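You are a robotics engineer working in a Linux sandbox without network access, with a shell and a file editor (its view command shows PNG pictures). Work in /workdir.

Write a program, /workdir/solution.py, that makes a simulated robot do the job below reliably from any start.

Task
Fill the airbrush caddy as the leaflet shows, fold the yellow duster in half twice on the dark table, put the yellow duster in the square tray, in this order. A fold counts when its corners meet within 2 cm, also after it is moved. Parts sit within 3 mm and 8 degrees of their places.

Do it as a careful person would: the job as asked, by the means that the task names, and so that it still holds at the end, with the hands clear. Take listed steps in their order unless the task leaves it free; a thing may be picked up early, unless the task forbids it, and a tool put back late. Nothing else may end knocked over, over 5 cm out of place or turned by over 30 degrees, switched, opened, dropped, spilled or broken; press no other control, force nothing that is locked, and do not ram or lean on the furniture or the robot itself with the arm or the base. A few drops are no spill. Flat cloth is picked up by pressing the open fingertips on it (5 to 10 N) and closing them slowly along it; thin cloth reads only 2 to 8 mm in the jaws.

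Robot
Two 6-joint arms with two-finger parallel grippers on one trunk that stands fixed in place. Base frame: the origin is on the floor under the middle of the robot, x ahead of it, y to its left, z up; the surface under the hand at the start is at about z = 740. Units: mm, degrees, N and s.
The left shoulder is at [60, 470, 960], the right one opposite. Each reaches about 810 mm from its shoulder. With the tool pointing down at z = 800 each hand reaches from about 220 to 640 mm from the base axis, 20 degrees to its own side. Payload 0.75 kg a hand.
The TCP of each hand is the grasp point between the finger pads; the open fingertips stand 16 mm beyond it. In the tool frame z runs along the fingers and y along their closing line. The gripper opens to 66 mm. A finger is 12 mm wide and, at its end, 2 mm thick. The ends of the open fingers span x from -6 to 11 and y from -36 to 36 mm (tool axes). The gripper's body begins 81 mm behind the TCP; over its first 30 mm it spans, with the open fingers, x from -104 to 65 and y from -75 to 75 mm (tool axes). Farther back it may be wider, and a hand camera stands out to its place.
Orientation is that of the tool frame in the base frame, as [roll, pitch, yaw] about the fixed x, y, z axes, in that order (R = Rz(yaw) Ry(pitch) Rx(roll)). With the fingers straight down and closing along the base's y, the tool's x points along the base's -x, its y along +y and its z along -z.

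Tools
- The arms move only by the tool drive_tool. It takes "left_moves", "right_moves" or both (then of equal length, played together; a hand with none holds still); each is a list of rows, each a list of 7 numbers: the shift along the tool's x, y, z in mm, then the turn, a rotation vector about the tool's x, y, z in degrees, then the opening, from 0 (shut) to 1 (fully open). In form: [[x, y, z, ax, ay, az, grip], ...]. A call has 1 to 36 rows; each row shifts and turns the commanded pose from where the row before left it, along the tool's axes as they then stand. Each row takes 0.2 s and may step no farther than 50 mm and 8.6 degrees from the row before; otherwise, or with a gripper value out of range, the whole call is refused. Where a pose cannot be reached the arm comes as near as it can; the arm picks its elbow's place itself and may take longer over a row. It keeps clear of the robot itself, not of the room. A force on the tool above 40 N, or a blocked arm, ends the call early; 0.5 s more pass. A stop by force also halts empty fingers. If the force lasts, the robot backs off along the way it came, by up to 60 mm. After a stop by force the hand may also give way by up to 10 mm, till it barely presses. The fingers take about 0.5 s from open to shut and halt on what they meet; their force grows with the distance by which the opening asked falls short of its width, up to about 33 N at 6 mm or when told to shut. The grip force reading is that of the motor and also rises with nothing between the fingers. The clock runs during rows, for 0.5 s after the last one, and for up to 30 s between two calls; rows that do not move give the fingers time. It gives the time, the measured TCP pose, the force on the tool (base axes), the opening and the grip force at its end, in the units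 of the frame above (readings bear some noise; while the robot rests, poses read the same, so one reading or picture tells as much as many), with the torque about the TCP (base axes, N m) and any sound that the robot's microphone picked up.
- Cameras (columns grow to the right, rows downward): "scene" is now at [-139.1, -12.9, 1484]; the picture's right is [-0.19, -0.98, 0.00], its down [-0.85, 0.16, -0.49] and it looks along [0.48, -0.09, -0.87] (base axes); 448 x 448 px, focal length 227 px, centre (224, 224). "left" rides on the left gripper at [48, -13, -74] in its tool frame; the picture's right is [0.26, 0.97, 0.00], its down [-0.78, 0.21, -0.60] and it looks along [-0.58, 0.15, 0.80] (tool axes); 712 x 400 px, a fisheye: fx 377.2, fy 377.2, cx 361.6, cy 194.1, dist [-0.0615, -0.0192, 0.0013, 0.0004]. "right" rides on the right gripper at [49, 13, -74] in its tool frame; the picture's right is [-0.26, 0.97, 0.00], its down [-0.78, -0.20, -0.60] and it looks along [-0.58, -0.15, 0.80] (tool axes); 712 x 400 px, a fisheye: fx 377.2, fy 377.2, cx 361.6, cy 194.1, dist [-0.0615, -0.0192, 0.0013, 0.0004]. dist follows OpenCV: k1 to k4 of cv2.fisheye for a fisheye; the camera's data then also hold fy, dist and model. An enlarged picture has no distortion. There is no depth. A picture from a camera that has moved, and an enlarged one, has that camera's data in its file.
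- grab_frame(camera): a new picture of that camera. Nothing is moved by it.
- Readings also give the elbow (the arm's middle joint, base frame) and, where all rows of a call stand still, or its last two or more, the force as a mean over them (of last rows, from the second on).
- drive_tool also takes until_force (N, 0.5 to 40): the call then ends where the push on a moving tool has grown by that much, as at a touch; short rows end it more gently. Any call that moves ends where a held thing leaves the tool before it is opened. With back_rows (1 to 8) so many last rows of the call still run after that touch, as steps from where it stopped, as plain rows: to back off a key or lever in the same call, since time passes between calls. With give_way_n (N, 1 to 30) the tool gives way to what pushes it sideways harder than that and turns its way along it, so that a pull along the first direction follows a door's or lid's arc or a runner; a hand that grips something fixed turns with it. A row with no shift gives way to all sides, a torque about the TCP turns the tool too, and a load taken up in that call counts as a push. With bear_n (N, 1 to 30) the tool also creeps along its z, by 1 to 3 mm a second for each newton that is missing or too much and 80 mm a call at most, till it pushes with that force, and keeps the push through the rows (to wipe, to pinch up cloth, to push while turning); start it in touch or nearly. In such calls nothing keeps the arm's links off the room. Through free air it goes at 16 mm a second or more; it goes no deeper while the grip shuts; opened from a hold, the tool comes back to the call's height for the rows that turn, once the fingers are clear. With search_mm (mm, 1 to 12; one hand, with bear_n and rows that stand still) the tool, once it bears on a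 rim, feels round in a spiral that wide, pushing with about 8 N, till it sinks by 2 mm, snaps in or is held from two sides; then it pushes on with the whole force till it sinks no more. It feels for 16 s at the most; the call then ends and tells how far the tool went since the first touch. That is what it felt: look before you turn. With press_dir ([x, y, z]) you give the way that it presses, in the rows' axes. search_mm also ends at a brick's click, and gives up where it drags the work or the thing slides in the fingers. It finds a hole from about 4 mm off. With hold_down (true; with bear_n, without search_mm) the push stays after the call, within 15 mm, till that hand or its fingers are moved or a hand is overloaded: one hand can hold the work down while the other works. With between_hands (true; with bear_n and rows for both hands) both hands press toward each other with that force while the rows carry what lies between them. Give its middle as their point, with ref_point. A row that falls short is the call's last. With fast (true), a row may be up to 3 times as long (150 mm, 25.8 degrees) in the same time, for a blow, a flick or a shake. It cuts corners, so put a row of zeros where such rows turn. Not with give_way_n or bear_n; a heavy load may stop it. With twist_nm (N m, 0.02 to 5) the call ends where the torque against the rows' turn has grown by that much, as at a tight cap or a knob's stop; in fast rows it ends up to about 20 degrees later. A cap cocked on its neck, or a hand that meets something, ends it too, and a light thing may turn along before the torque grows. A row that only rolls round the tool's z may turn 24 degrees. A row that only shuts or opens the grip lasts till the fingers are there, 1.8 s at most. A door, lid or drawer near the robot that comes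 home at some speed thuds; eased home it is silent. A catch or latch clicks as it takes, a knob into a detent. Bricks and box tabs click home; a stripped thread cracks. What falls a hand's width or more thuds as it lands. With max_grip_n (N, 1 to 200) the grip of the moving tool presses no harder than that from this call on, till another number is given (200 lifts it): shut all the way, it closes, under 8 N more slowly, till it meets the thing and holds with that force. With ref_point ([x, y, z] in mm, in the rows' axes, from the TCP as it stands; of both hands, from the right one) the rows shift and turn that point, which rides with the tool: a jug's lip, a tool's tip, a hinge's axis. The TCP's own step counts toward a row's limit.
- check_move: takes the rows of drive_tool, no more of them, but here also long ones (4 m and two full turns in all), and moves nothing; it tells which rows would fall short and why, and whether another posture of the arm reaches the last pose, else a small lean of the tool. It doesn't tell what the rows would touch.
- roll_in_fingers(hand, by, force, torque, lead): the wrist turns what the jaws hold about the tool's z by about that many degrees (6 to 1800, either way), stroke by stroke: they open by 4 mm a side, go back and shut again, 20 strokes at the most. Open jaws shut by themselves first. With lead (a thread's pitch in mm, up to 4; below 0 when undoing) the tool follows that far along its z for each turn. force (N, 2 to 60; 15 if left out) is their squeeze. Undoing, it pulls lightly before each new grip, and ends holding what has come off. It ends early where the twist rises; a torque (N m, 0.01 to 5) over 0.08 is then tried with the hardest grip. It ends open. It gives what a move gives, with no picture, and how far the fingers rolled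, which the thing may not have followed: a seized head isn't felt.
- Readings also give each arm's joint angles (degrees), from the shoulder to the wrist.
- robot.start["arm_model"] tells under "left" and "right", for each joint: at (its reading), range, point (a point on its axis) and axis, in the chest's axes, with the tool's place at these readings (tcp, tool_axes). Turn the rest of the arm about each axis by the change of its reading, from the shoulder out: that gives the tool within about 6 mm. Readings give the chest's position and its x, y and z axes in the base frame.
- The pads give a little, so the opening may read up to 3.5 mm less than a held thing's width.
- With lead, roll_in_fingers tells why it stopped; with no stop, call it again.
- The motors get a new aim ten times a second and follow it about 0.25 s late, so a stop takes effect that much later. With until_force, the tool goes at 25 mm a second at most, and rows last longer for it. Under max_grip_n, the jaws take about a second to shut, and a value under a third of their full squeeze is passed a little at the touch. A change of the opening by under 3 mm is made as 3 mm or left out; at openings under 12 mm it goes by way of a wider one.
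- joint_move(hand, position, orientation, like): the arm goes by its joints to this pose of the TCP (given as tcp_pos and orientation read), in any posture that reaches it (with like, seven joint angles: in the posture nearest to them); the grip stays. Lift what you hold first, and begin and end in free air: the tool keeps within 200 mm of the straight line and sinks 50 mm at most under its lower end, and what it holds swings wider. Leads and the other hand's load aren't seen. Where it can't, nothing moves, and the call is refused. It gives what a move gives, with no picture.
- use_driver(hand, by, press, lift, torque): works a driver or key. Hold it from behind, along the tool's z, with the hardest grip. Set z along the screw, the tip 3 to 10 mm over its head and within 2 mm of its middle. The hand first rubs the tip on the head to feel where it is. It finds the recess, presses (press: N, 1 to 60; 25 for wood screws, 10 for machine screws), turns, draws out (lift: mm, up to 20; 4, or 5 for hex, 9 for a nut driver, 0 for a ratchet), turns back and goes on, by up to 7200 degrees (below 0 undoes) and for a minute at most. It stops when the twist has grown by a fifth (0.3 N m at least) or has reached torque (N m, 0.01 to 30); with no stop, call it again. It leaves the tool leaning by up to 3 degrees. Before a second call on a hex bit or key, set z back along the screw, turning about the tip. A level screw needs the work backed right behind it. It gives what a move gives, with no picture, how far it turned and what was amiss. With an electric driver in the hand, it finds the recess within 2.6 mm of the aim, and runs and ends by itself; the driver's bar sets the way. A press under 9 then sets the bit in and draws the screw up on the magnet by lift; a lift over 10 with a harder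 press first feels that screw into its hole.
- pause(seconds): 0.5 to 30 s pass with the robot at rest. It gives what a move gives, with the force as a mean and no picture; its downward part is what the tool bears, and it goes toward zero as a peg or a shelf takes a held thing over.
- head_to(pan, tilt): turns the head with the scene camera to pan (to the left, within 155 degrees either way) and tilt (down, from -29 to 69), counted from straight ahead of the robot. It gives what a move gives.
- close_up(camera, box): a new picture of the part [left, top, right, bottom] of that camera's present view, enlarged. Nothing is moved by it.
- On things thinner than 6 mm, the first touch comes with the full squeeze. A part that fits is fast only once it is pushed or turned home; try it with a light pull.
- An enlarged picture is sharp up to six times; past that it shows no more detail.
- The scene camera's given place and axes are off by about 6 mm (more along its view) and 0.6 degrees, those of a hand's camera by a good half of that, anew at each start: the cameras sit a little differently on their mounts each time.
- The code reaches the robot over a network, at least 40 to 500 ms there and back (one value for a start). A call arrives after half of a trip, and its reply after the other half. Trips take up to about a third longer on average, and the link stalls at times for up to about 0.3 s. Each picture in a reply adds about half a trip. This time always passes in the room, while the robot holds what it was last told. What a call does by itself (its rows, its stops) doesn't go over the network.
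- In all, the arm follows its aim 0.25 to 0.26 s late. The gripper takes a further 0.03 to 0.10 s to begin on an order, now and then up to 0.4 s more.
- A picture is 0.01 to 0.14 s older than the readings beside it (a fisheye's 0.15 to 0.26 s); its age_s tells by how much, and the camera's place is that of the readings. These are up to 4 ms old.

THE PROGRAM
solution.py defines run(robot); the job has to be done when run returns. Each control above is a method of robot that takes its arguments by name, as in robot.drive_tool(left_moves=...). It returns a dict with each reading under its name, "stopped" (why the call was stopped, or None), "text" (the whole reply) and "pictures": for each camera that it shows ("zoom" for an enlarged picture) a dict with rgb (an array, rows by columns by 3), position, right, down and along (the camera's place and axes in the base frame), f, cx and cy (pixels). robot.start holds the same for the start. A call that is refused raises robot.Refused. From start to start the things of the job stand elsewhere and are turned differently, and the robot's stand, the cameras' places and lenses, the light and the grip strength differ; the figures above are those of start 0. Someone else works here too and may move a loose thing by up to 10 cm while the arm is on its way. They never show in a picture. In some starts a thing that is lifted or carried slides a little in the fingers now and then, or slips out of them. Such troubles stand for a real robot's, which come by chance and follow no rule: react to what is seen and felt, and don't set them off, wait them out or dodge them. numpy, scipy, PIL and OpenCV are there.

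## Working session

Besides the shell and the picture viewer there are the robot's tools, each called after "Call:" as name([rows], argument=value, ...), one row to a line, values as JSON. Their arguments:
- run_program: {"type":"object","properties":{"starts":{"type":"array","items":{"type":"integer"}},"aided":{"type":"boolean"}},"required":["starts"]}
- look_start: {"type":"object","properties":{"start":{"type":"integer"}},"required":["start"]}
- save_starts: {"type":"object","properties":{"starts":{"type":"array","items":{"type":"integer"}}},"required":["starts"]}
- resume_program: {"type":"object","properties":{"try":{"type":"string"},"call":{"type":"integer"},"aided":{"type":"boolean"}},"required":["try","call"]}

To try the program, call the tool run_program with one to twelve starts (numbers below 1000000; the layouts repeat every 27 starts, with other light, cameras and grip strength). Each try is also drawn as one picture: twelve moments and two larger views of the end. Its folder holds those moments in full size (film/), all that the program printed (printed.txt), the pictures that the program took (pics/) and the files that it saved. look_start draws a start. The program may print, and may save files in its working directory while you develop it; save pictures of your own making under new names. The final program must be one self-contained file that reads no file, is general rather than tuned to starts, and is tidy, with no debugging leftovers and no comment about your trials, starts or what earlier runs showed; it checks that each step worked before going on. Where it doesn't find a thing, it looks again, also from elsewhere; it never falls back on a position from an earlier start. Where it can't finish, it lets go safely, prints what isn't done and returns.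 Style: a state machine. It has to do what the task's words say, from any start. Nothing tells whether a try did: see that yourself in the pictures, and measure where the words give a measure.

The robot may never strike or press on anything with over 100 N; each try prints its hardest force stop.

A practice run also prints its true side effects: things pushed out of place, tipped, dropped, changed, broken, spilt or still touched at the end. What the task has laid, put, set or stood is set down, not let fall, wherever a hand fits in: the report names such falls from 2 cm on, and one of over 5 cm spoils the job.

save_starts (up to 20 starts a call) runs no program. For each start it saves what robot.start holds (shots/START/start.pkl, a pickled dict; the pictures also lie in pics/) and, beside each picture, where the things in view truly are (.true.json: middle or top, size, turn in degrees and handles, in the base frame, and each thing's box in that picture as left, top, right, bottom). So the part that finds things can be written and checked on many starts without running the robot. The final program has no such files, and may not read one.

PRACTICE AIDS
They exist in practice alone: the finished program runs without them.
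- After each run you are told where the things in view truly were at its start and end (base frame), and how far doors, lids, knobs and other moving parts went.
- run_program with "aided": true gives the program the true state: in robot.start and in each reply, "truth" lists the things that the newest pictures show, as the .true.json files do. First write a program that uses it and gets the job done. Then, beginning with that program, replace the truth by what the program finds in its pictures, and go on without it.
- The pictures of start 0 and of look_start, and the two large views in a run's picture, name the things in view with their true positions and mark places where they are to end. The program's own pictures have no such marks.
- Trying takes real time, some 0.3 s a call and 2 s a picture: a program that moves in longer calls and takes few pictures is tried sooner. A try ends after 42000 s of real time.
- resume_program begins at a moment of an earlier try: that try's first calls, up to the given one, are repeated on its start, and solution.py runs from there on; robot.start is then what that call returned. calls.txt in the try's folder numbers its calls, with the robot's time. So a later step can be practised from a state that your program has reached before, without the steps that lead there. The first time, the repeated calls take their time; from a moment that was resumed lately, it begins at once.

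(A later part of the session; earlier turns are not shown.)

```bash
cd /workdir; grep WALL runs/02[45]*/notes.txt; cat runs/024_start1353/notes.txt runs/025_start1355/notes.txt | cut -c1-190
```

```text
runs/024_start1352/notes.txt:[0 0s] WALL 02:34:57
runs/024_start1352/notes.txt:[40 40s] WALL 02:36:57
runs/024_start1353/notes.txt:[0 0s] WALL 02:34:57
runs/024_start1353/notes.txt:[40 56s] WALL 02:37:42
runs/025_start1354/notes.txt:[0 0s] WALL 02:38:44
runs/025_start1354/notes.txt:[32 38s] WALL 02:40:43
runs/025_start1355/notes.txt:[0 0s] WALL 02:38:42
runs/025_start1355/notes.txt:[32 45s] WALL 02:40:57
[0 0s] WALL 02:34:57
[2 4s] pause 1 dq [ 0.01  0.04 -0.09  0.02 -0.05 -0.2 ] lag [-0.21  0.66  0.73  0.1   0.41  0.07]
[3 5s] zero dcmd [0. 0. 0. 0. 0. 0.] dq [ 0.04  0.11 -0.2  -0.    0.09  0.04] lag [-0.17  0.77  0.52  0.09  0.5   0.1 ]
[4 6s] zero dcmd [0. 0. 0. 0. 0. 0.] dq [ 0.01 -0.06  0.09 -0.   -0.13  0.01] lag [-0.16  0.71  0.62  0.09  0.37  0.11]
[5 8s] move dcmd [ 0.   3.   1.4  0.  -2.4  0. ] dq [-0.03  2.84  0.99  0.01 -2.73 -0.14] lag [-0.19  0.55  0.21  0.1   0.04 -0.02]
[6 9s] pause 0.5 dq [-0.    0.01  0.07  0.    0.02 -0.  ] lag [-0.2   0.56  0.28  0.1   0.06 -0.03]
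[7 11s] pause 1 dq [ 0.01  0.06 -0.05 -0.    0.09  0.01] lag [-0.18  0.62  0.23  0.1   0.15 -0.01]
[8 12s] zero dcmd [0. 0. 0. 0. 0. 0.] dq [ 0.    0.01  0.01  0.   -0.01 -0.  ] lag [-0.18  0.63  0.24  0.1   0.14 -0.01]
[9 13s] J5 dcmd [0.   0.   0.   0.   0.25 0.  ] dq [ 0.   -0.01  0.06 -0.   -0.05  0.  ] lag [-0.18  0.61  0.3   0.1  -0.16 -0.01]
[10 15s] J5 dcmd [0.   0.   0.   0.   0.25 0.  ] dq [ 0.03  0.13 -0.08 -0.    0.64  0.03] lag [-0.15  0.75  0.22  0.1   0.23  0.02]
[11 16s] J5 dcmd [0.   0.   0.   0.   0.25 0.  ] dq [ 0.01  0.03 -0.04 -0.    0.01  0.01] lag [-0.14  0.78  0.18  0.1  -0.01  0.03]
[12 18s] J5 dcmd [0.   0.   0.   0.   0.25 0.  ] dq [-0.01 -0.02  0.26  0.    0.57 -0.01] lag [-0.15  0.76  0.44  0.1   0.31  0.02]
[13 19s] J5 dcmd [0.   0.   0.   0.   0.25 0.  ] dq [-0.    0.09 -0.15  0.    0.16  0.  ] lag [-0.15  0.84  0.29  0.1   0.21  0.02]
[14 20s] J5 dcmd [0.   0.   0.   0.   0.25 0.  ] dq [-0.01 -0.05  0.16  0.    0.19 -0.01] lag [-0.16  0.8   0.45  0.1   0.15  0.01]
[15 22s] J5 dcmd [0.   0.   0.   0.   0.25 0.  ] dq [ 0.01  0.06  0.07 -0.   -0.13  0.01] lag [-0.15  0.85  0.52  0.1  -0.23  0.02]
[16 23s] pause 0.5 dq [ 0.   -0.03  0.1  -0.   -0.07  0.  ] lag [-0.14  0.82  0.62  0.1  -0.29  0.03]
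[17 24s] J5 dcmd [ 0.    0.    0.    0.   -0.25  0.  ] dq [ 0.   -0.01  0.06 -0.   -0.05  0.  ] lag [-0.14  0.81  0.68  0.1  -0.09  0.03]
[18 26s] J5 dcmd [ 0.    0.    0.    0.   -0.25  0.  ] dq [ 0.01  0.01 -0.03 -0.    0.13  0.01] lag [-0.14  0.81  0.65  0.1   0.28  0.03]
[19 27s] J5 dcmd [ 0.    0.    0.    0.   -0.25  0.  ] dq [ 0.01  0.04 -0.02 -0.   -0.52  0.01] lag [-0.13  0.85  0.63  0.1   0.02  0.04]
[20 28s] J5 dcmd [ 0.    0.    0.    0.   -0.25  0.  ] dq [ 0.    0.01  0.01  0.   -0.01 -0.  ] lag [-0.13  0.86  0.64  0.1   0.25  0.04]
[21 30s] J5 dcmd [ 0.    0.    0.    0.   -0.25  0.  ] dq [-0.01  0.02 -0.07 -0.   -0.54 -0.01] lag [-0.14  0.88  0.56  0.1  -0.04  0.03]
[22 31s] J5 dcmd [ 0.    0.    0.    0.   -0.25  0.  ] dq [ 0.01  0.01  0.   -0.   -0.01  0.01] lag [-0.13  0.89  0.57  0.1   0.2   0.04]
[23 32s] J5 dcmd [ 0.    0.    0.    0.   -0.25  0.  ] dq [ 0.02 -0.05  0.1  -0.   -0.65  0.02] lag [-0.11  0.83  0.67  0.1  -0.2   0.06]
[24 34s] pause 0.5 dq [ 0.   -0.02  0.05 -0.   -0.03  0.  ] lag [-0.1   0.82  0.72  0.1  -0.24  0.07]
[25 35s] J3 dcmd [0.   0.   0.25 0.   0.   0.  ] dq [-0.02 -0.03  0.19  0.    0.15 -0.02] lag [-0.12  0.78  0.66  0.1  -0.09  0.05]
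[26 37s] J3 dcmd [0.   0.   0.25 0.   0.   0.  ] dq [ 0.01  0.02  0.02 -0.   -0.04  0.01] lag [-0.11  0.81  0.42  0.1  -0.13  0.06]
[27 38s] J3 dcmd [0.   0.   0.25 0.   0.   0.  ] dq [ 0.    0.1   0.02 -0.   -0.01  0.  ] lag [-0.11  0.9   0.19  0.1  -0.14  0.06]
[28 39s] J3 dcmd [0.   0.   0.25 0.   0.   0.  ] dq [-0.02 -0.    0.68  0.   -0.18 -0.02] lag [-0.12  0.9   0.62  0.1  -0.32  0.04]
[29 41s] J3 dcmd [0.   0.   0.25 0.   0.   0.  ] dq [ 0.   -0.04  0.08  0.    0.26  0.  ] lag [-0.12  0.86  0.45  0.1  -0.06  0.05]
[30 42s] J3 dcmd [0.   0.   0.25 0.   0.   0.  ] dq [ 0.01  0.01  0.05 -0.    0.04  0.01] lag [-0.12  0.88  0.25  0.1  -0.03  0.05]
[31 44s] J3 dcmd [0.   0.   0.25 0.   0.   0.  ] dq [ 0.    0.05  0.32  0.   -0.07  0.  ] lag [-0.11  0.93  0.32  0.1  -0.1   0.06]
[32 45s] pause 0.5 dq [ 0.   -0.03  0.1  -0.   -0.07  0.  ] lag [-0.11  0.89  0.42  0.1  -0.16  0.06]
[33 46s] J3 dcmd [ 0.    0.   -0.25  0.    0.    0.  ] dq [ 0.   -0.02  0.05 -0.   -0.03  0.  ] lag [-0.11  0.88  0.72  0.1  -0.2   0.06]
[34 48s] J3 dcmd [ 0.    0.   -0.25  0.    0.    0.  ] dq [ 0.03  0.07 -0.47 -0.    0.7   0.03] lag [-0.08  0.95  0.5   0.1   0.51  0.09]
[35 49s] J3 dcmd [ 0.    0.   -0.25  0.    0.    0.  ] dq [-0.02 -0.02  0.02  0.   -0.3  -0.02] lag [-0.1   0.93  0.77  0.1   0.2   0.07]
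[36 50s] J3 dcmd [ 0.    0.   -0.25  0.    0.    0.  ] dq [-0.   -0.06 -0.01 -0.   -0.13 -0.  ] lag [-0.1   0.87  1.01  0.1   0.07  0.07]
[37 52s] J3 dcmd [ 0.    0.   -0.25  0.    0.    0.  ] dq [ 0.    0.07 -0.79 -0.    0.42  0.  ] lag [-0.1   0.94  0.47  0.1   0.49  0.07]
[38 53s] J3 dcmd [ 0.    0.   -0.25  0.    0.    0.  ] dq [ 0.   -0.    0.01 -0.   -0.31  0.  ] lag [-0.09  0.93  0.74  0.1   0.18  0.08]
[39 54s] J3 dcmd [ 0.    0.   -0.25  0.    0.    0.  ] dq [-0.01 -0.04 -0.17  0.    0.12 -0.01] lag [-0.1   0.89  0.82  0.1   0.29  0.07]
[40 56s] pause 0.5 dq [ 0.01  0.04 -0.11 -0.    0.07  0.01] lag [-0.1   0.93  0.71  0.1   0.37  0.07]
[40 56s] WALL 02:37:42
[0 0s] WALL 02:38:42
[2 4s] pause 1 dq [ 0.01  0.14 -0.27  0.01  0.03 -0.09] lag [ 0.1   0.58  0.97 -0.03  0.15  0.31]
[3 5s] zero dcmd [0. 0. 0. 0. 0. 0.] dq [-0.01 -0.04  0.07  0.   -0.12 -0.01] lag [ 0.09  0.54  1.03 -0.03  0.03  0.29]
[4 6s] zero dcmd [0. 0. 0. 0. 0. 0.] dq [-0.    0.05 -0.09  0.    0.04 -0.  ] lag [ 0.08  0.59  0.95 -0.03  0.06  0.29]
[5 7s] move dcmd [ 0.   3.   1.4  0.  -2.4  0. ] dq [ 0.01  2.95  0.7   0.   -2.65  0.01] lag [ 0.09  0.53  0.25 -0.02 -0.18  0.3 ]
[6 8s] pause 0.5 dq [-0.01 -0.03  0.13  0.   -0.1  -0.01] lag [ 0.09  0.51  0.38 -0.02 -0.28  0.29]
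[7 10s] pause 1 dq [-0.01  0.09 -0.04  0.    0.05 -0.01] lag [ 0.08  0.6   0.34 -0.02 -0.24  0.28]
[8 12s] zero dcmd [0. 0. 0. 0. 0. 0.] dq [-0.01 -0.03  0.12  0.   -0.09 -0.01] lag [ 0.07  0.57  0.46 -0.02 -0.32  0.28]
[9 13s] J2 flip dcmd [ 0.  -1.4  0.   0.   0.   0. ] dq [-0.01 -0.02  0.03  0.1   0.19  0.06] lag [ 0.06  1.95  0.49  0.08 -0.13  0.34]
[10 14s] J2 flip dcmd [0.  1.4 0.  0.  0.  0. ] dq [ 0.03  0.25 -0.1  -0.09  0.25 -0.24] lag [ 0.09  0.79  0.39 -0.01  0.12  0.1 ]
[11 15s] J2 flip dcmd [ 0.  -1.4  0.   0.   0.   0. ] dq [-0.04 -0.08  0.09  0.11 -0.11 -0.07] lag [0.06 2.12 0.47 0.1  0.01 0.03]
[12 17s] J2 flip dcmd [0.  1.4 0.  0.  0.  0. ] dq [-0.    0.1  -0.19 -0.11 -0.21  0.03] lag [ 0.05  0.81  0.29 -0.   -0.2   0.06]
[13 18s] J2 flip dcmd [ 0.  -1.4  0.   0.   0.   0. ] dq [-0.01 -0.06  0.11  0.    0.55 -0.01] lag [ 0.04  2.15  0.4  -0.    0.35  0.05]
[14 19s] J2 flip dcmd [0.  1.4 0.  0.  0.  0. ] dq [ 0.01 -0.01  0.1  -0.11 -0.29  0.04] lag [ 0.05  0.74  0.5  -0.11  0.06  0.08]
[15 21s] J2 dcmd [0.   0.15 0.   0.   0.   0.  ] dq [-0.01  0.19 -0.19  0.    0.   -0.01] lag [ 0.04  0.78  0.31 -0.11  0.06  0.07]
[16 22s] J2 dcmd [0.   0.15 0.   0.   0.   0.  ] dq [-0.01  0.24 -0.03  0.   -0.02 -0.01] lag [ 0.03  0.87  0.29 -0.11  0.04  0.06]
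[17 23s] J2 dcmd [0.   0.15 0.   0.   0.   0.  ] dq [ 0.    0.    0.14  0.21 -0.14 -0.06] lag [ 0.04  0.72  0.42  0.1  -0.1   0.01]
[18 24s] J2 dcmd [0.   0.15 0.   0.   0.   0.  ] dq [-0.02  0.09 -0.12  0.    0.14 -0.02] lag [ 0.02  0.66  0.3   0.1   0.04 -0.02]
[19 26s] J2 dcmd [0.   0.15 0.   0.   0.   0.  ] dq [ 0.01  0.06 -0.02 -0.   -0.24  0.01] lag [ 0.02  0.57  0.28  0.1  -0.2  -0.01]
[20 27s] J2 dcmd [0.   0.15 0.   0.   0.   0.  ] dq [ 0.02  0.13  0.21 -0.    0.16  0.02] lag [ 0.04  0.55  0.49  0.1  -0.04  0.01]
[21 29s] move dcmd [ 0.  -1.8 -1.2  0.   3.   0. ] dq [-0.05 -0.3  -0.23  0.    2.73 -0.04] lag [-0.    2.05  1.46  0.1  -0.31 -0.03]
[22 30s] pause 0.5 dq [ 0.01 -0.02 -0.09 -0.    0.    0.01] lag [ 0.01  2.03  1.37  0.1  -0.3  -0.01]
[23 32s] move dcmd [ 0.   1.8  1.2  0.  -3.   0. ] dq [ 0.01  0.05  0.29  0.   -2.64  0.  ] lag [ 0.02  0.28  0.46  0.1   0.06 -0.01]
[24 33s] pause 0.5 dq [-0.01  0.07  0.04  0.   -0.11 -0.01] lag [ 0.01  0.35  0.5   0.1  -0.06 -0.03]
[25 35s] move dcmd [ 0.  -1.8 -1.2  0.   3.   0. ] dq [ 0.03 -0.07 -0.51 -0.1   2.98  0.06] lag [ 0.04  2.09  1.19 -0.   -0.08  0.04]
[26 36s] pause 0.5 dq [-0.01 -0.05 -0.04 -0.   -0.01 -0.01] lag [ 0.03  2.03  1.15 -0.   -0.09  0.03]
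[27 38s] move dcmd [ 0.   1.8  1.2  0.  -3.   0. ] dq [ 0.01  0.34  0.34 -0.   -2.88  0.02] lag [ 0.05  0.57  0.29 -0.    0.03  0.05]
[28 39s] pause 0.5 dq [ 0.   -0.02  0.12 -0.   -0.1   0.  ] lag [ 0.05  0.55  0.41 -0.   -0.06  0.05]
[29 41s] move dcmd [ 0.  -1.8 -1.2  0.   3.   0. ] dq [-0.02 -0.23 -0.35  0.    2.88 -0.02] lag [ 0.03  2.12  1.26 -0.   -0.18  0.03]
[30 42s] pause 0.5 dq [-0.01 -0.04 -0.09  0.    0.03 -0.01] lag [ 0.02  2.09  1.17 -0.   -0.16  0.02]
[31 44s] move dcmd [ 0.   1.8  1.2  0.  -3.   0. ] dq [ 0.04  0.29 -0.01 -0.   -2.68  0.04] lag [ 0.06  0.57 -0.04 -0.    0.17  0.06]
[32 45s] pause 0.5 dq [-0.01  0.06 -0.03  0.    0.07 -0.01] lag [ 0.05  0.63 -0.07 -0.    0.24  0.05]
[32 45s] WALL 02:40:57
```

```bash
cd /workdir; for r in 008 009 010 011 012 013 014 015 016; do for d in $(ls -d runs/${r}_* | head -2); do echo "== $d: $(grep -c . $d/notes.txt) notes; $(grep -A12 '^def run' $d/solution.py | tail -12 | tr '\n' ';' | cut -c1-300)"; grep TRUTH $d/notes.txt | tail -4 | cut -c1-200; done; done; cat dev/old_cloth_drape.py | tail -60; cat dev/an10.py
```

```text
== runs/008_start12: 92 notes;     pickle.dump(dict(robot.start), open('start.pkl', 'wb'));    link = Link(robot); left, right = Arm(link, 'left'), Arm(link, 'right');    for arm in (left, right): park(None, arm);    link.call('head_to', pan=12, tilt=51);    r = link.call('grab_frame', camera='scene'); th = truth_things(r); w = i
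== runs/008_start16: 38 notes;     pickle.dump(dict(robot.start), open('start.pkl', 'wb'));    link = Link(robot); left, right = Arm(link, 'left'), Arm(link, 'right');    for arm in (left, right): park(None, arm);    link.call('head_to', pan=12, tilt=51);    r = link.call('grab_frame', camera='scene'); th = truth_things(r); w = i
== runs/009_start12: 124 notes;     link = Link(robot); a = Arm(link, 'left'); c = a.chain;    q = c.joints(pose(pointing(-20), (560, 300, 900))); a.jump(q); q = c.joints(a.aim);    def go(qs, tag):;        rows = [];        for qq in qs:;            T = c.forward(qq); tw = twist_between(a.aim, T); rows.append([*map(float, tw[:3] 
== runs/010_start12: 292 notes;     job = Job(robot);    job.run(job.survey);;;# ======================================================== dev hooks;import pickle, time, os;np.set_printoptions(linewidth=200, suppress=True, precision=2);_LOG = [];_state = {'n': 0, 'calls': 0, 'pics': 0, 't': 0};def note(*a):;    with open('notes.txt
== runs/010_start22: 110 notes;     job = Job(robot);    job.run(job.survey);;;# ======================================================== dev hooks;import pickle, time, os;np.set_printoptions(linewidth=200, suppress=True, precision=2);_LOG = [];_state = {'n': 0, 'calls': 0, 'pics': 0, 't': 0};def note(*a):;    with open('notes.txt
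== runs/011_start12: 36 notes;     job = load_job(robot, '/workdir/runs/010_start12/jobs/315.pkl'); world = job.world; L, R = job.arms;    view = job.look_over(world.duster.middle - 130 * Y); dump(view.rgb, 'survey');    pickle.dump(dict(rgb=view.rgb, f=view.f, centre=view.centre, T=view.T, balance=view.balance), open('survey.pkl
[356 654s] TRUTH pinched [[535.0, -164.0, 741.0], [557.0, 95.0, 741.0], [298.0, 89.0, 740.0], [303.0, -133.0, 741.0]] 0.97 754.0 {'centre': [414.0, -19.0, 741.0]}
[358 656s] TRUTH lifted [[535.0, -165.0, 741.0], [560.0, 95.0, 741.0], [310.0, 91.0, 751.0], [314.0, -135.0, 767.0]] 0.93 779.0 {'centre': [417.0, -18.0, 745.0]}
[362 660s] TRUTH top [[528.0, -164.0, 741.0], [572.0, 92.0, 741.0], [416.0, 93.0, 833.0], [421.0, -135.0, 843.0]] 0.56 854.0 {'centre': [456.0, -16.0, 774.0]}
== runs/012_start12: 10 notes; _state = {'n': 0, 'calls': 0, 'pics': 0, 't': 0};def note(*a):;    with open('notes.txt', 'a') as f:;        print(f"[{_state['calls']} {_state['t']:.0f}s]", *[np.round(x, 2) if isinstance(x, (np.ndarray, float, list)) else x for x in a], file=f);--;def run(robot):;    job = load_job(robot, '/workdi
[323 569s] TRUTH flat [[555.0, -160.0, 741.0], [559.0, 100.0, 741.0], [296.0, 107.0, 741.0], [292.0, -153.0, 741.0]] 1.0 742.0 {'centre': [422.0, -24.0, 741.0]}
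== runs/013_start12: 18 notes; _state = {'n': 0, 'calls': 0, 'pics': 0, 't': 0};def note(*a):;    with open('notes.txt', 'a') as f:;        print(f"[{_state['calls']} {_state['t']:.0f}s]", *[np.round(x, 2) if isinstance(x, (np.ndarray, float, list)) else x for x in a], file=f);--;def run(robot):;    job = load_job(robot, '/workdi
[338 604s] TRUTH closing [[541.0, -159.0, 741.0], [544.0, 101.0, 741.0], [304.0, 106.0, 751.0], [299.0, -147.0, 741.0]] 1.0 751.0 {'centre': [409.0, -23.0, 741.0]}
[341 611s] TRUTH closing [[540.0, -160.0, 741.0], [544.0, 101.0, 741.0], [304.0, 106.0, 751.0], [301.0, -148.0, 740.0]] 0.99 751.0 {'centre': [408.0, -23.0, 741.0]}
[342 611s] TRUTH pinched [[540.0, -160.0, 741.0], [544.0, 101.0, 741.0], [304.0, 106.0, 751.0], [301.0, -148.0, 740.0]] 0.99 751.0 {'centre': [408.0, -23.0, 741.0]}
[344 616s] TRUTH risen [[490.0, -121.0, 741.0], [497.0, 139.0, 742.0], [297.0, 105.0, 876.0], [231.0, -94.0, 736.0]] 0.86 876.0 {'centre': [368.0, 11.0, 763.0]}
== runs/014_start12: 60 notes; _state = {'n': 0, 'calls': 0, 'pics': 0, 't': 0};def note(*a):;    with open('notes.txt', 'a') as f:;        print(f"[{_state['calls']} {_state['t']:.0f}s]", *[np.round(x, 2) if isinstance(x, (np.ndarray, float, list)) else x for x in a], file=f);--;def run(robot):;    job = load_job(robot, '/workdi
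[397 712s] TRUTH over tray [[470.0, -310.0, 929.0], [464.0, -163.0, 741.0], [457.0, -158.0, 752.0], [439.0, -281.0, 892.0]] 0.33 929.0 {'centre': [412.0, -257.0, 817.0]}
[399 715s] TRUTH touching [[471.0, -297.0, 860.0], [464.0, -163.0, 741.0], [457.0, -158.0, 752.0], [434.0, -272.0, 818.0]] 0.32 860.0 {'centre': [413.0, -259.0, 772.0]}
[401 720s] TRUTH laid [[462.0, -228.0, 787.0], [464.0, -163.0, 741.0], [457.0, -158.0, 752.0], [427.0, -243.0, 747.0]] 0.29 788.0 {'centre': [412.0, -244.0, 754.0]}
[413 732s] TRUTH stowed [[459.0, -214.0, 773.0], [464.0, -163.0, 741.0], [457.0, -158.0, 752.0], [427.0, -243.0, 747.0]] 0.3 788.0 {'centre': [412.0, -247.0, 753.0]}
== runs/015_start120: 100 notes; _state = {'n': 0, 'calls': 0, 'pics': 0, 't': 0};def note(*a):;    with open('notes.txt', 'a') as f:;        print(f"[{_state['calls']} {_state['t']:.0f}s]", *[np.round(x, 2) if isinstance(x, (np.ndarray, float, list)) else x for x in a], file=f);--;def run(robot):;    k = int(os.getcwd().split('sta
[77 147s] TRUTH cleared [[555, -160, 741], [559, 101, 741], [296, 108, 741], [292, -153, 741]] 1.0 742.0 pairs 263.09 263.09 all 372.7
[102 194s] TRUTH flat [[555, -160, 741], [559, 101, 741], [296, 108, 741], [292, -153, 741]] 1.0 742.0 pairs 263.09 263.09 all 372.7
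[115 226s] TRUTH eased [[541, -156, 741], [540, 104, 741], [309, 106, 741], [308, -154, 741]] 0.92 764.0 pairs 233.01 231.01 all 349.95
[117 231s] TRUTH risen [[470, -157, 742], [469, 102, 743], [466, 94, 741], [459, -154, 750]] 0.11 874.0 pairs 13.93 8.77 all 259.0
== runs/015_start147: 86 notes; _state = {'n': 0, 'calls': 0, 'pics': 0, 't': 0};def note(*a):;    with open('notes.txt', 'a') as f:;        print(f"[{_state['calls']} {_state['t']:.0f}s]", *[np.round(x, 2) if isinstance(x, (np.ndarray, float, list)) else x for x in a], file=f);--;def run(robot):;    k = int(os.getcwd().split('sta
[74 130s] TRUTH cleared [[555, -160, 741], [559, 101, 741], [296, 108, 741], [292, -153, 741]] 1.0 742.0 pairs 263.09 263.09 all 372.7
[99 177s] TRUTH flat [[555, -160, 741], [559, 101, 741], [296, 108, 741], [292, -153, 741]] 1.0 742.0 pairs 263.09 263.09 all 372.7
[112 204s] TRUTH eased [[556, -164, 741], [567, 97, 741], [309, 112, 741], [296, -148, 741]] 1.0 743.0 pairs 260.49 258.44 all 370.38
== runs/016_start120: 145 notes; import pickle, time, os;np.set_printoptions(linewidth=200, suppress=True, precision=2);_LOG = [];_state = {'n': 0, 'calls': 0, 'pics': 0, 't': 0};def note(*a):;    with open('notes.txt', 'a') as f:;        print(f"[{_state['calls']} {_state['t']:.0f}s]", *[np.round(x, 2) if isinstance(x, (np.ndarray
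[192 401s] TRUTH eased [[324, 10, 741], [409, 6, 750], [325, 12, 747], [273, 25, 741]] 0.29 772.0 pairs 53.16 84.27 all 137.62
[194 406s] TRUTH over tray [[354, -149, 741], [414, -180, 765], [344, -155, 752], [313, -114, 741]] 0.26 803.0 pairs 53.91 75.46 all 123.02
[196 411s] TRUTH laid [[348, -207, 745], [475, -245, 755], [391, -233, 753], [346, -203, 747]] 0.29 770.0 pairs 4.9 84.88 all 135.9
[206 419s] TRUTH stowed [[348, -207, 745], [476, -244, 755], [390, -233, 752], [346, -202, 747]] 0.29 771.0 pairs 5.74 86.75 all 136.85
== runs/016_start147: 127 notes; import pickle, time, os;np.set_printoptions(linewidth=200, suppress=True, precision=2);_LOG = [];_state = {'n': 0, 'calls': 0, 'pics': 0, 't': 0};def note(*a):;    with open('notes.txt', 'a') as f:;        print(f"[{_state['calls']} {_state['t']:.0f}s]", *[np.round(x, 2) if isinstance(x, (np.ndarray
[166 334s] TRUTH eased [[322, 52, 741], [350, 3, 748], [392, -28, 742], [300, -11, 741]] 0.29 780.0 pairs 66.73 52.55 all 106.31
[168 338s] TRUTH over tray [[305, -104, 741], [346, -159, 754], [372, -188, 763], [250, -167, 744]] 0.3 816.0 pairs 83.68 39.97 all 125.24
[170 343s] TRUTH laid [[335, -194, 763], [393, -242, 749], [424, -261, 749], [284, -285, 773]] 0.33 785.0 pairs 104.8 36.36 all 144.06
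[180 356s] TRUTH stowed [[335, -193, 764], [395, -237, 750], [426, -260, 746], [286, -288, 753]] 0.33 782.0 pairs 107.46 38.81 all 142.94
    def close(self, plough=0, mode='steps'):
        """Press the fingertips down and close them slowly. To plough, the finger ahead goes the whole way."""
        self.press()
        widths = np.r_[np.linspace(self.opening, 0, int(self.opening / 3.3) + 1)[1:], 0, 0]
        if mode in ('fast', 'limited'):
            widths = np.zeros(1)
        slide = np.outer((np.maximum(widths, 4) - self.opening) / 2 * plough, self.ahead)
        routes = {arm: self.pressing(arm, shifted(np.tile(T, (len(widths), 1, 1)), slide)) if plough else [arm.q] * len(widths)
                  for arm, T in self.down.items()}
        if drive(routes, widths, False, True, tremble=0.3 * (mode == 'moving'), **({'max_grip_n': 7} if mode == 'limited' else {})):
            self.press()
            drive({arm: [arm.q] for arm in self.arms}, 0, False, True)
        if mode == 'limited':
            drive({arm: [arm.q] for arm in self.arms}, 0, False, True, max_grip_n=200)
        note('closed', *[np.r_[tips(arm), arm.read('wrist_force'), arm.opening, arm.read('grasp_force')] for arm in self.arms])  # dev

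    def undo(self, extra=4):
        """Spread the cloth again: the fingertips open while they press."""
        self.press()
        widths = np.linspace(12, self.opening + extra, 5)
        drive({arm: [arm.q] * len(widths) for arm in self.arms}, widths, False, True)
        self.through([shifted(np.array([arm.T for arm in self.arms]), Z * 22)], 0.3)

    def lift(self, height, pace=0.15):
        self.through([shifted(np.array([arm.T for arm in self.arms]), Z * height)], pace, 0)
        if min(arm.opening for arm in self.arms) < 0.6:
            raise Trouble('the pinch is empty')

    def through(self, stances, pace=0.4, opening=None):
        """Take the hands through stances, without a halt between them."""
        tip = pose(position=TIP)
        ways = np.array([[arm.T for arm in self.arms], *stances]).swapaxes(0, 1) @ tip
        twists = np.array([list(map(twist_between, way, way[1:])) for way in ways])
        marks = np.r_[0, np.cumsum(np.maximum(norm(twists[..., :3]) / 45, norm(twists[..., 3:]) / 8).max(0) + 0.01)]
        shares = np.interp(eased(int(2 + 1.5 * marks[-1] / pace)) * marks[-1], marks, np.arange(len(marks)))
        legs = np.minimum(shares.astype(int), len(stances) - 1)
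        drive({arm: arm.route(np.array([twisted(way[leg], twist[leg] * (share - leg)) for leg, share in zip(legs, shares)]) @ inverse(tip))
               for arm, way, twist in zip(self.arms, ways, twists)}, opening, False)
        note('through', np.array(self.attitudes).ravel(), *[np.r_[tips(arm) - way[-1, :3, 3], arm.opening] for arm, way in zip(self.arms, ways)])  # dev

    def way_to(self, start, end, turned=0, tilt=0):
        """Stances from one set of points to another, whose line and the fingers turn by an angle on the way."""
        count = int(max(norm(end - start).max() / 45, abs(turned) / 12)) + 1
        stances, spokes = [], start - start.mean(0)
        rest = end - start.mean(0) - spokes @ turn(Z * turned).T
        for share in np.arange(1, count + 1) / count:
            self.ahead = turn(Z * turned / count) @ self.ahead
            stances.append(self.stance(start.mean(0) + spokes @ turn(Z * turned * share).T + rest * share, tilt))
        return stances

    def go(self, *waypoints, turned=0, tilt=0, pace=0.4):
        """Take the fingertips through sets of points; on the last leg they turn by an angle."""
        stops = [self.points, *waypoints]
        self.through([stance for start, end in zip(stops, waypoints)
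                      for stance in self.way_to(start, end, turned * (end is waypoints[-1]), tilt)], pace)

    def let_go(self, stroke):
        drive({arm: [arm.q] * 2 for arm in self.arms}, np.array([12, 22]), False)
        now = np.array([arm.T for arm in self.arms])
        self.through([shifted(now, self.ahead * stroke + Z * up) for up in (16, 60)], 0.3)
from an9 import *
for d in runs(sys.argv[1]):
    R=recs(d)
    if not R: print(d,'none'); continue
    P=R[0]['P']; L=open(d+'/notes.txt').read().split('\n')
    print('==',d.split('start')[1],*[f'{k}={P[k]}' for k in sys.argv[3].split(',') if k],[l.split('] ',1)[1][8:60] for l in L if 'TROUBLE' in l or 'CRASH' in l])
    for r in R:
        c=r['c']
        if c is None or not re.match(sys.argv[2],r['tag']): continue
        if r['tag'][0] in '1h': print('  ',r['tag'].ljust(11),'bot y',v(c[[1,0],1]),'near',v(c[2]-c[1]),'far',v(c[3]-c[0]),'tipz',v(r['tips'][:,2]-740),np.round(r['jaws'],1).tolist() if max(r['jaws'])<20 else '')
        else: print('  ',r['tag'].ljust(11),v(c[0]),*[v(c[k]-c[0]) for k in(3,2,1)],'ALL',round(np.linalg.norm(c[:,None]-c,axis=-1).max()),np.round(r['jaws'],1).tolist() if min(r['jaws'])<20 else '')
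```

```bash
cd /workdir; wc -l src/*.py; ls runs | tail -30; df -h /workdir | tail -1
```

```text
   116 src/10_geometry.py
   300 src/20_shapes.py
   340 src/30_vision.py
   334 src/35_scene.py
   361 src/40_arm.py
   293 src/50_plan.py
   239 src/60_parts.py
   360 src/70_cloth.py
   231 src/80_job.py
  2574 total
020_start75
021_start687
021_start714
021_start741
021_start768
021_start795
021_start822
021_start849
021_start876
021_start903
021_start930
021_start957
021_start984
022_start957
023_start1027
023_start1055
023_start1083
023_start1112
023_start1141
023_start1169
023_start1198
023_start1228
023_start1259
023_start1294
023_start1317
023_start999
024_start1352
024_start1353
025_start1354
025_start1355
/dev/vda        252G   20G   63G  24% /
```

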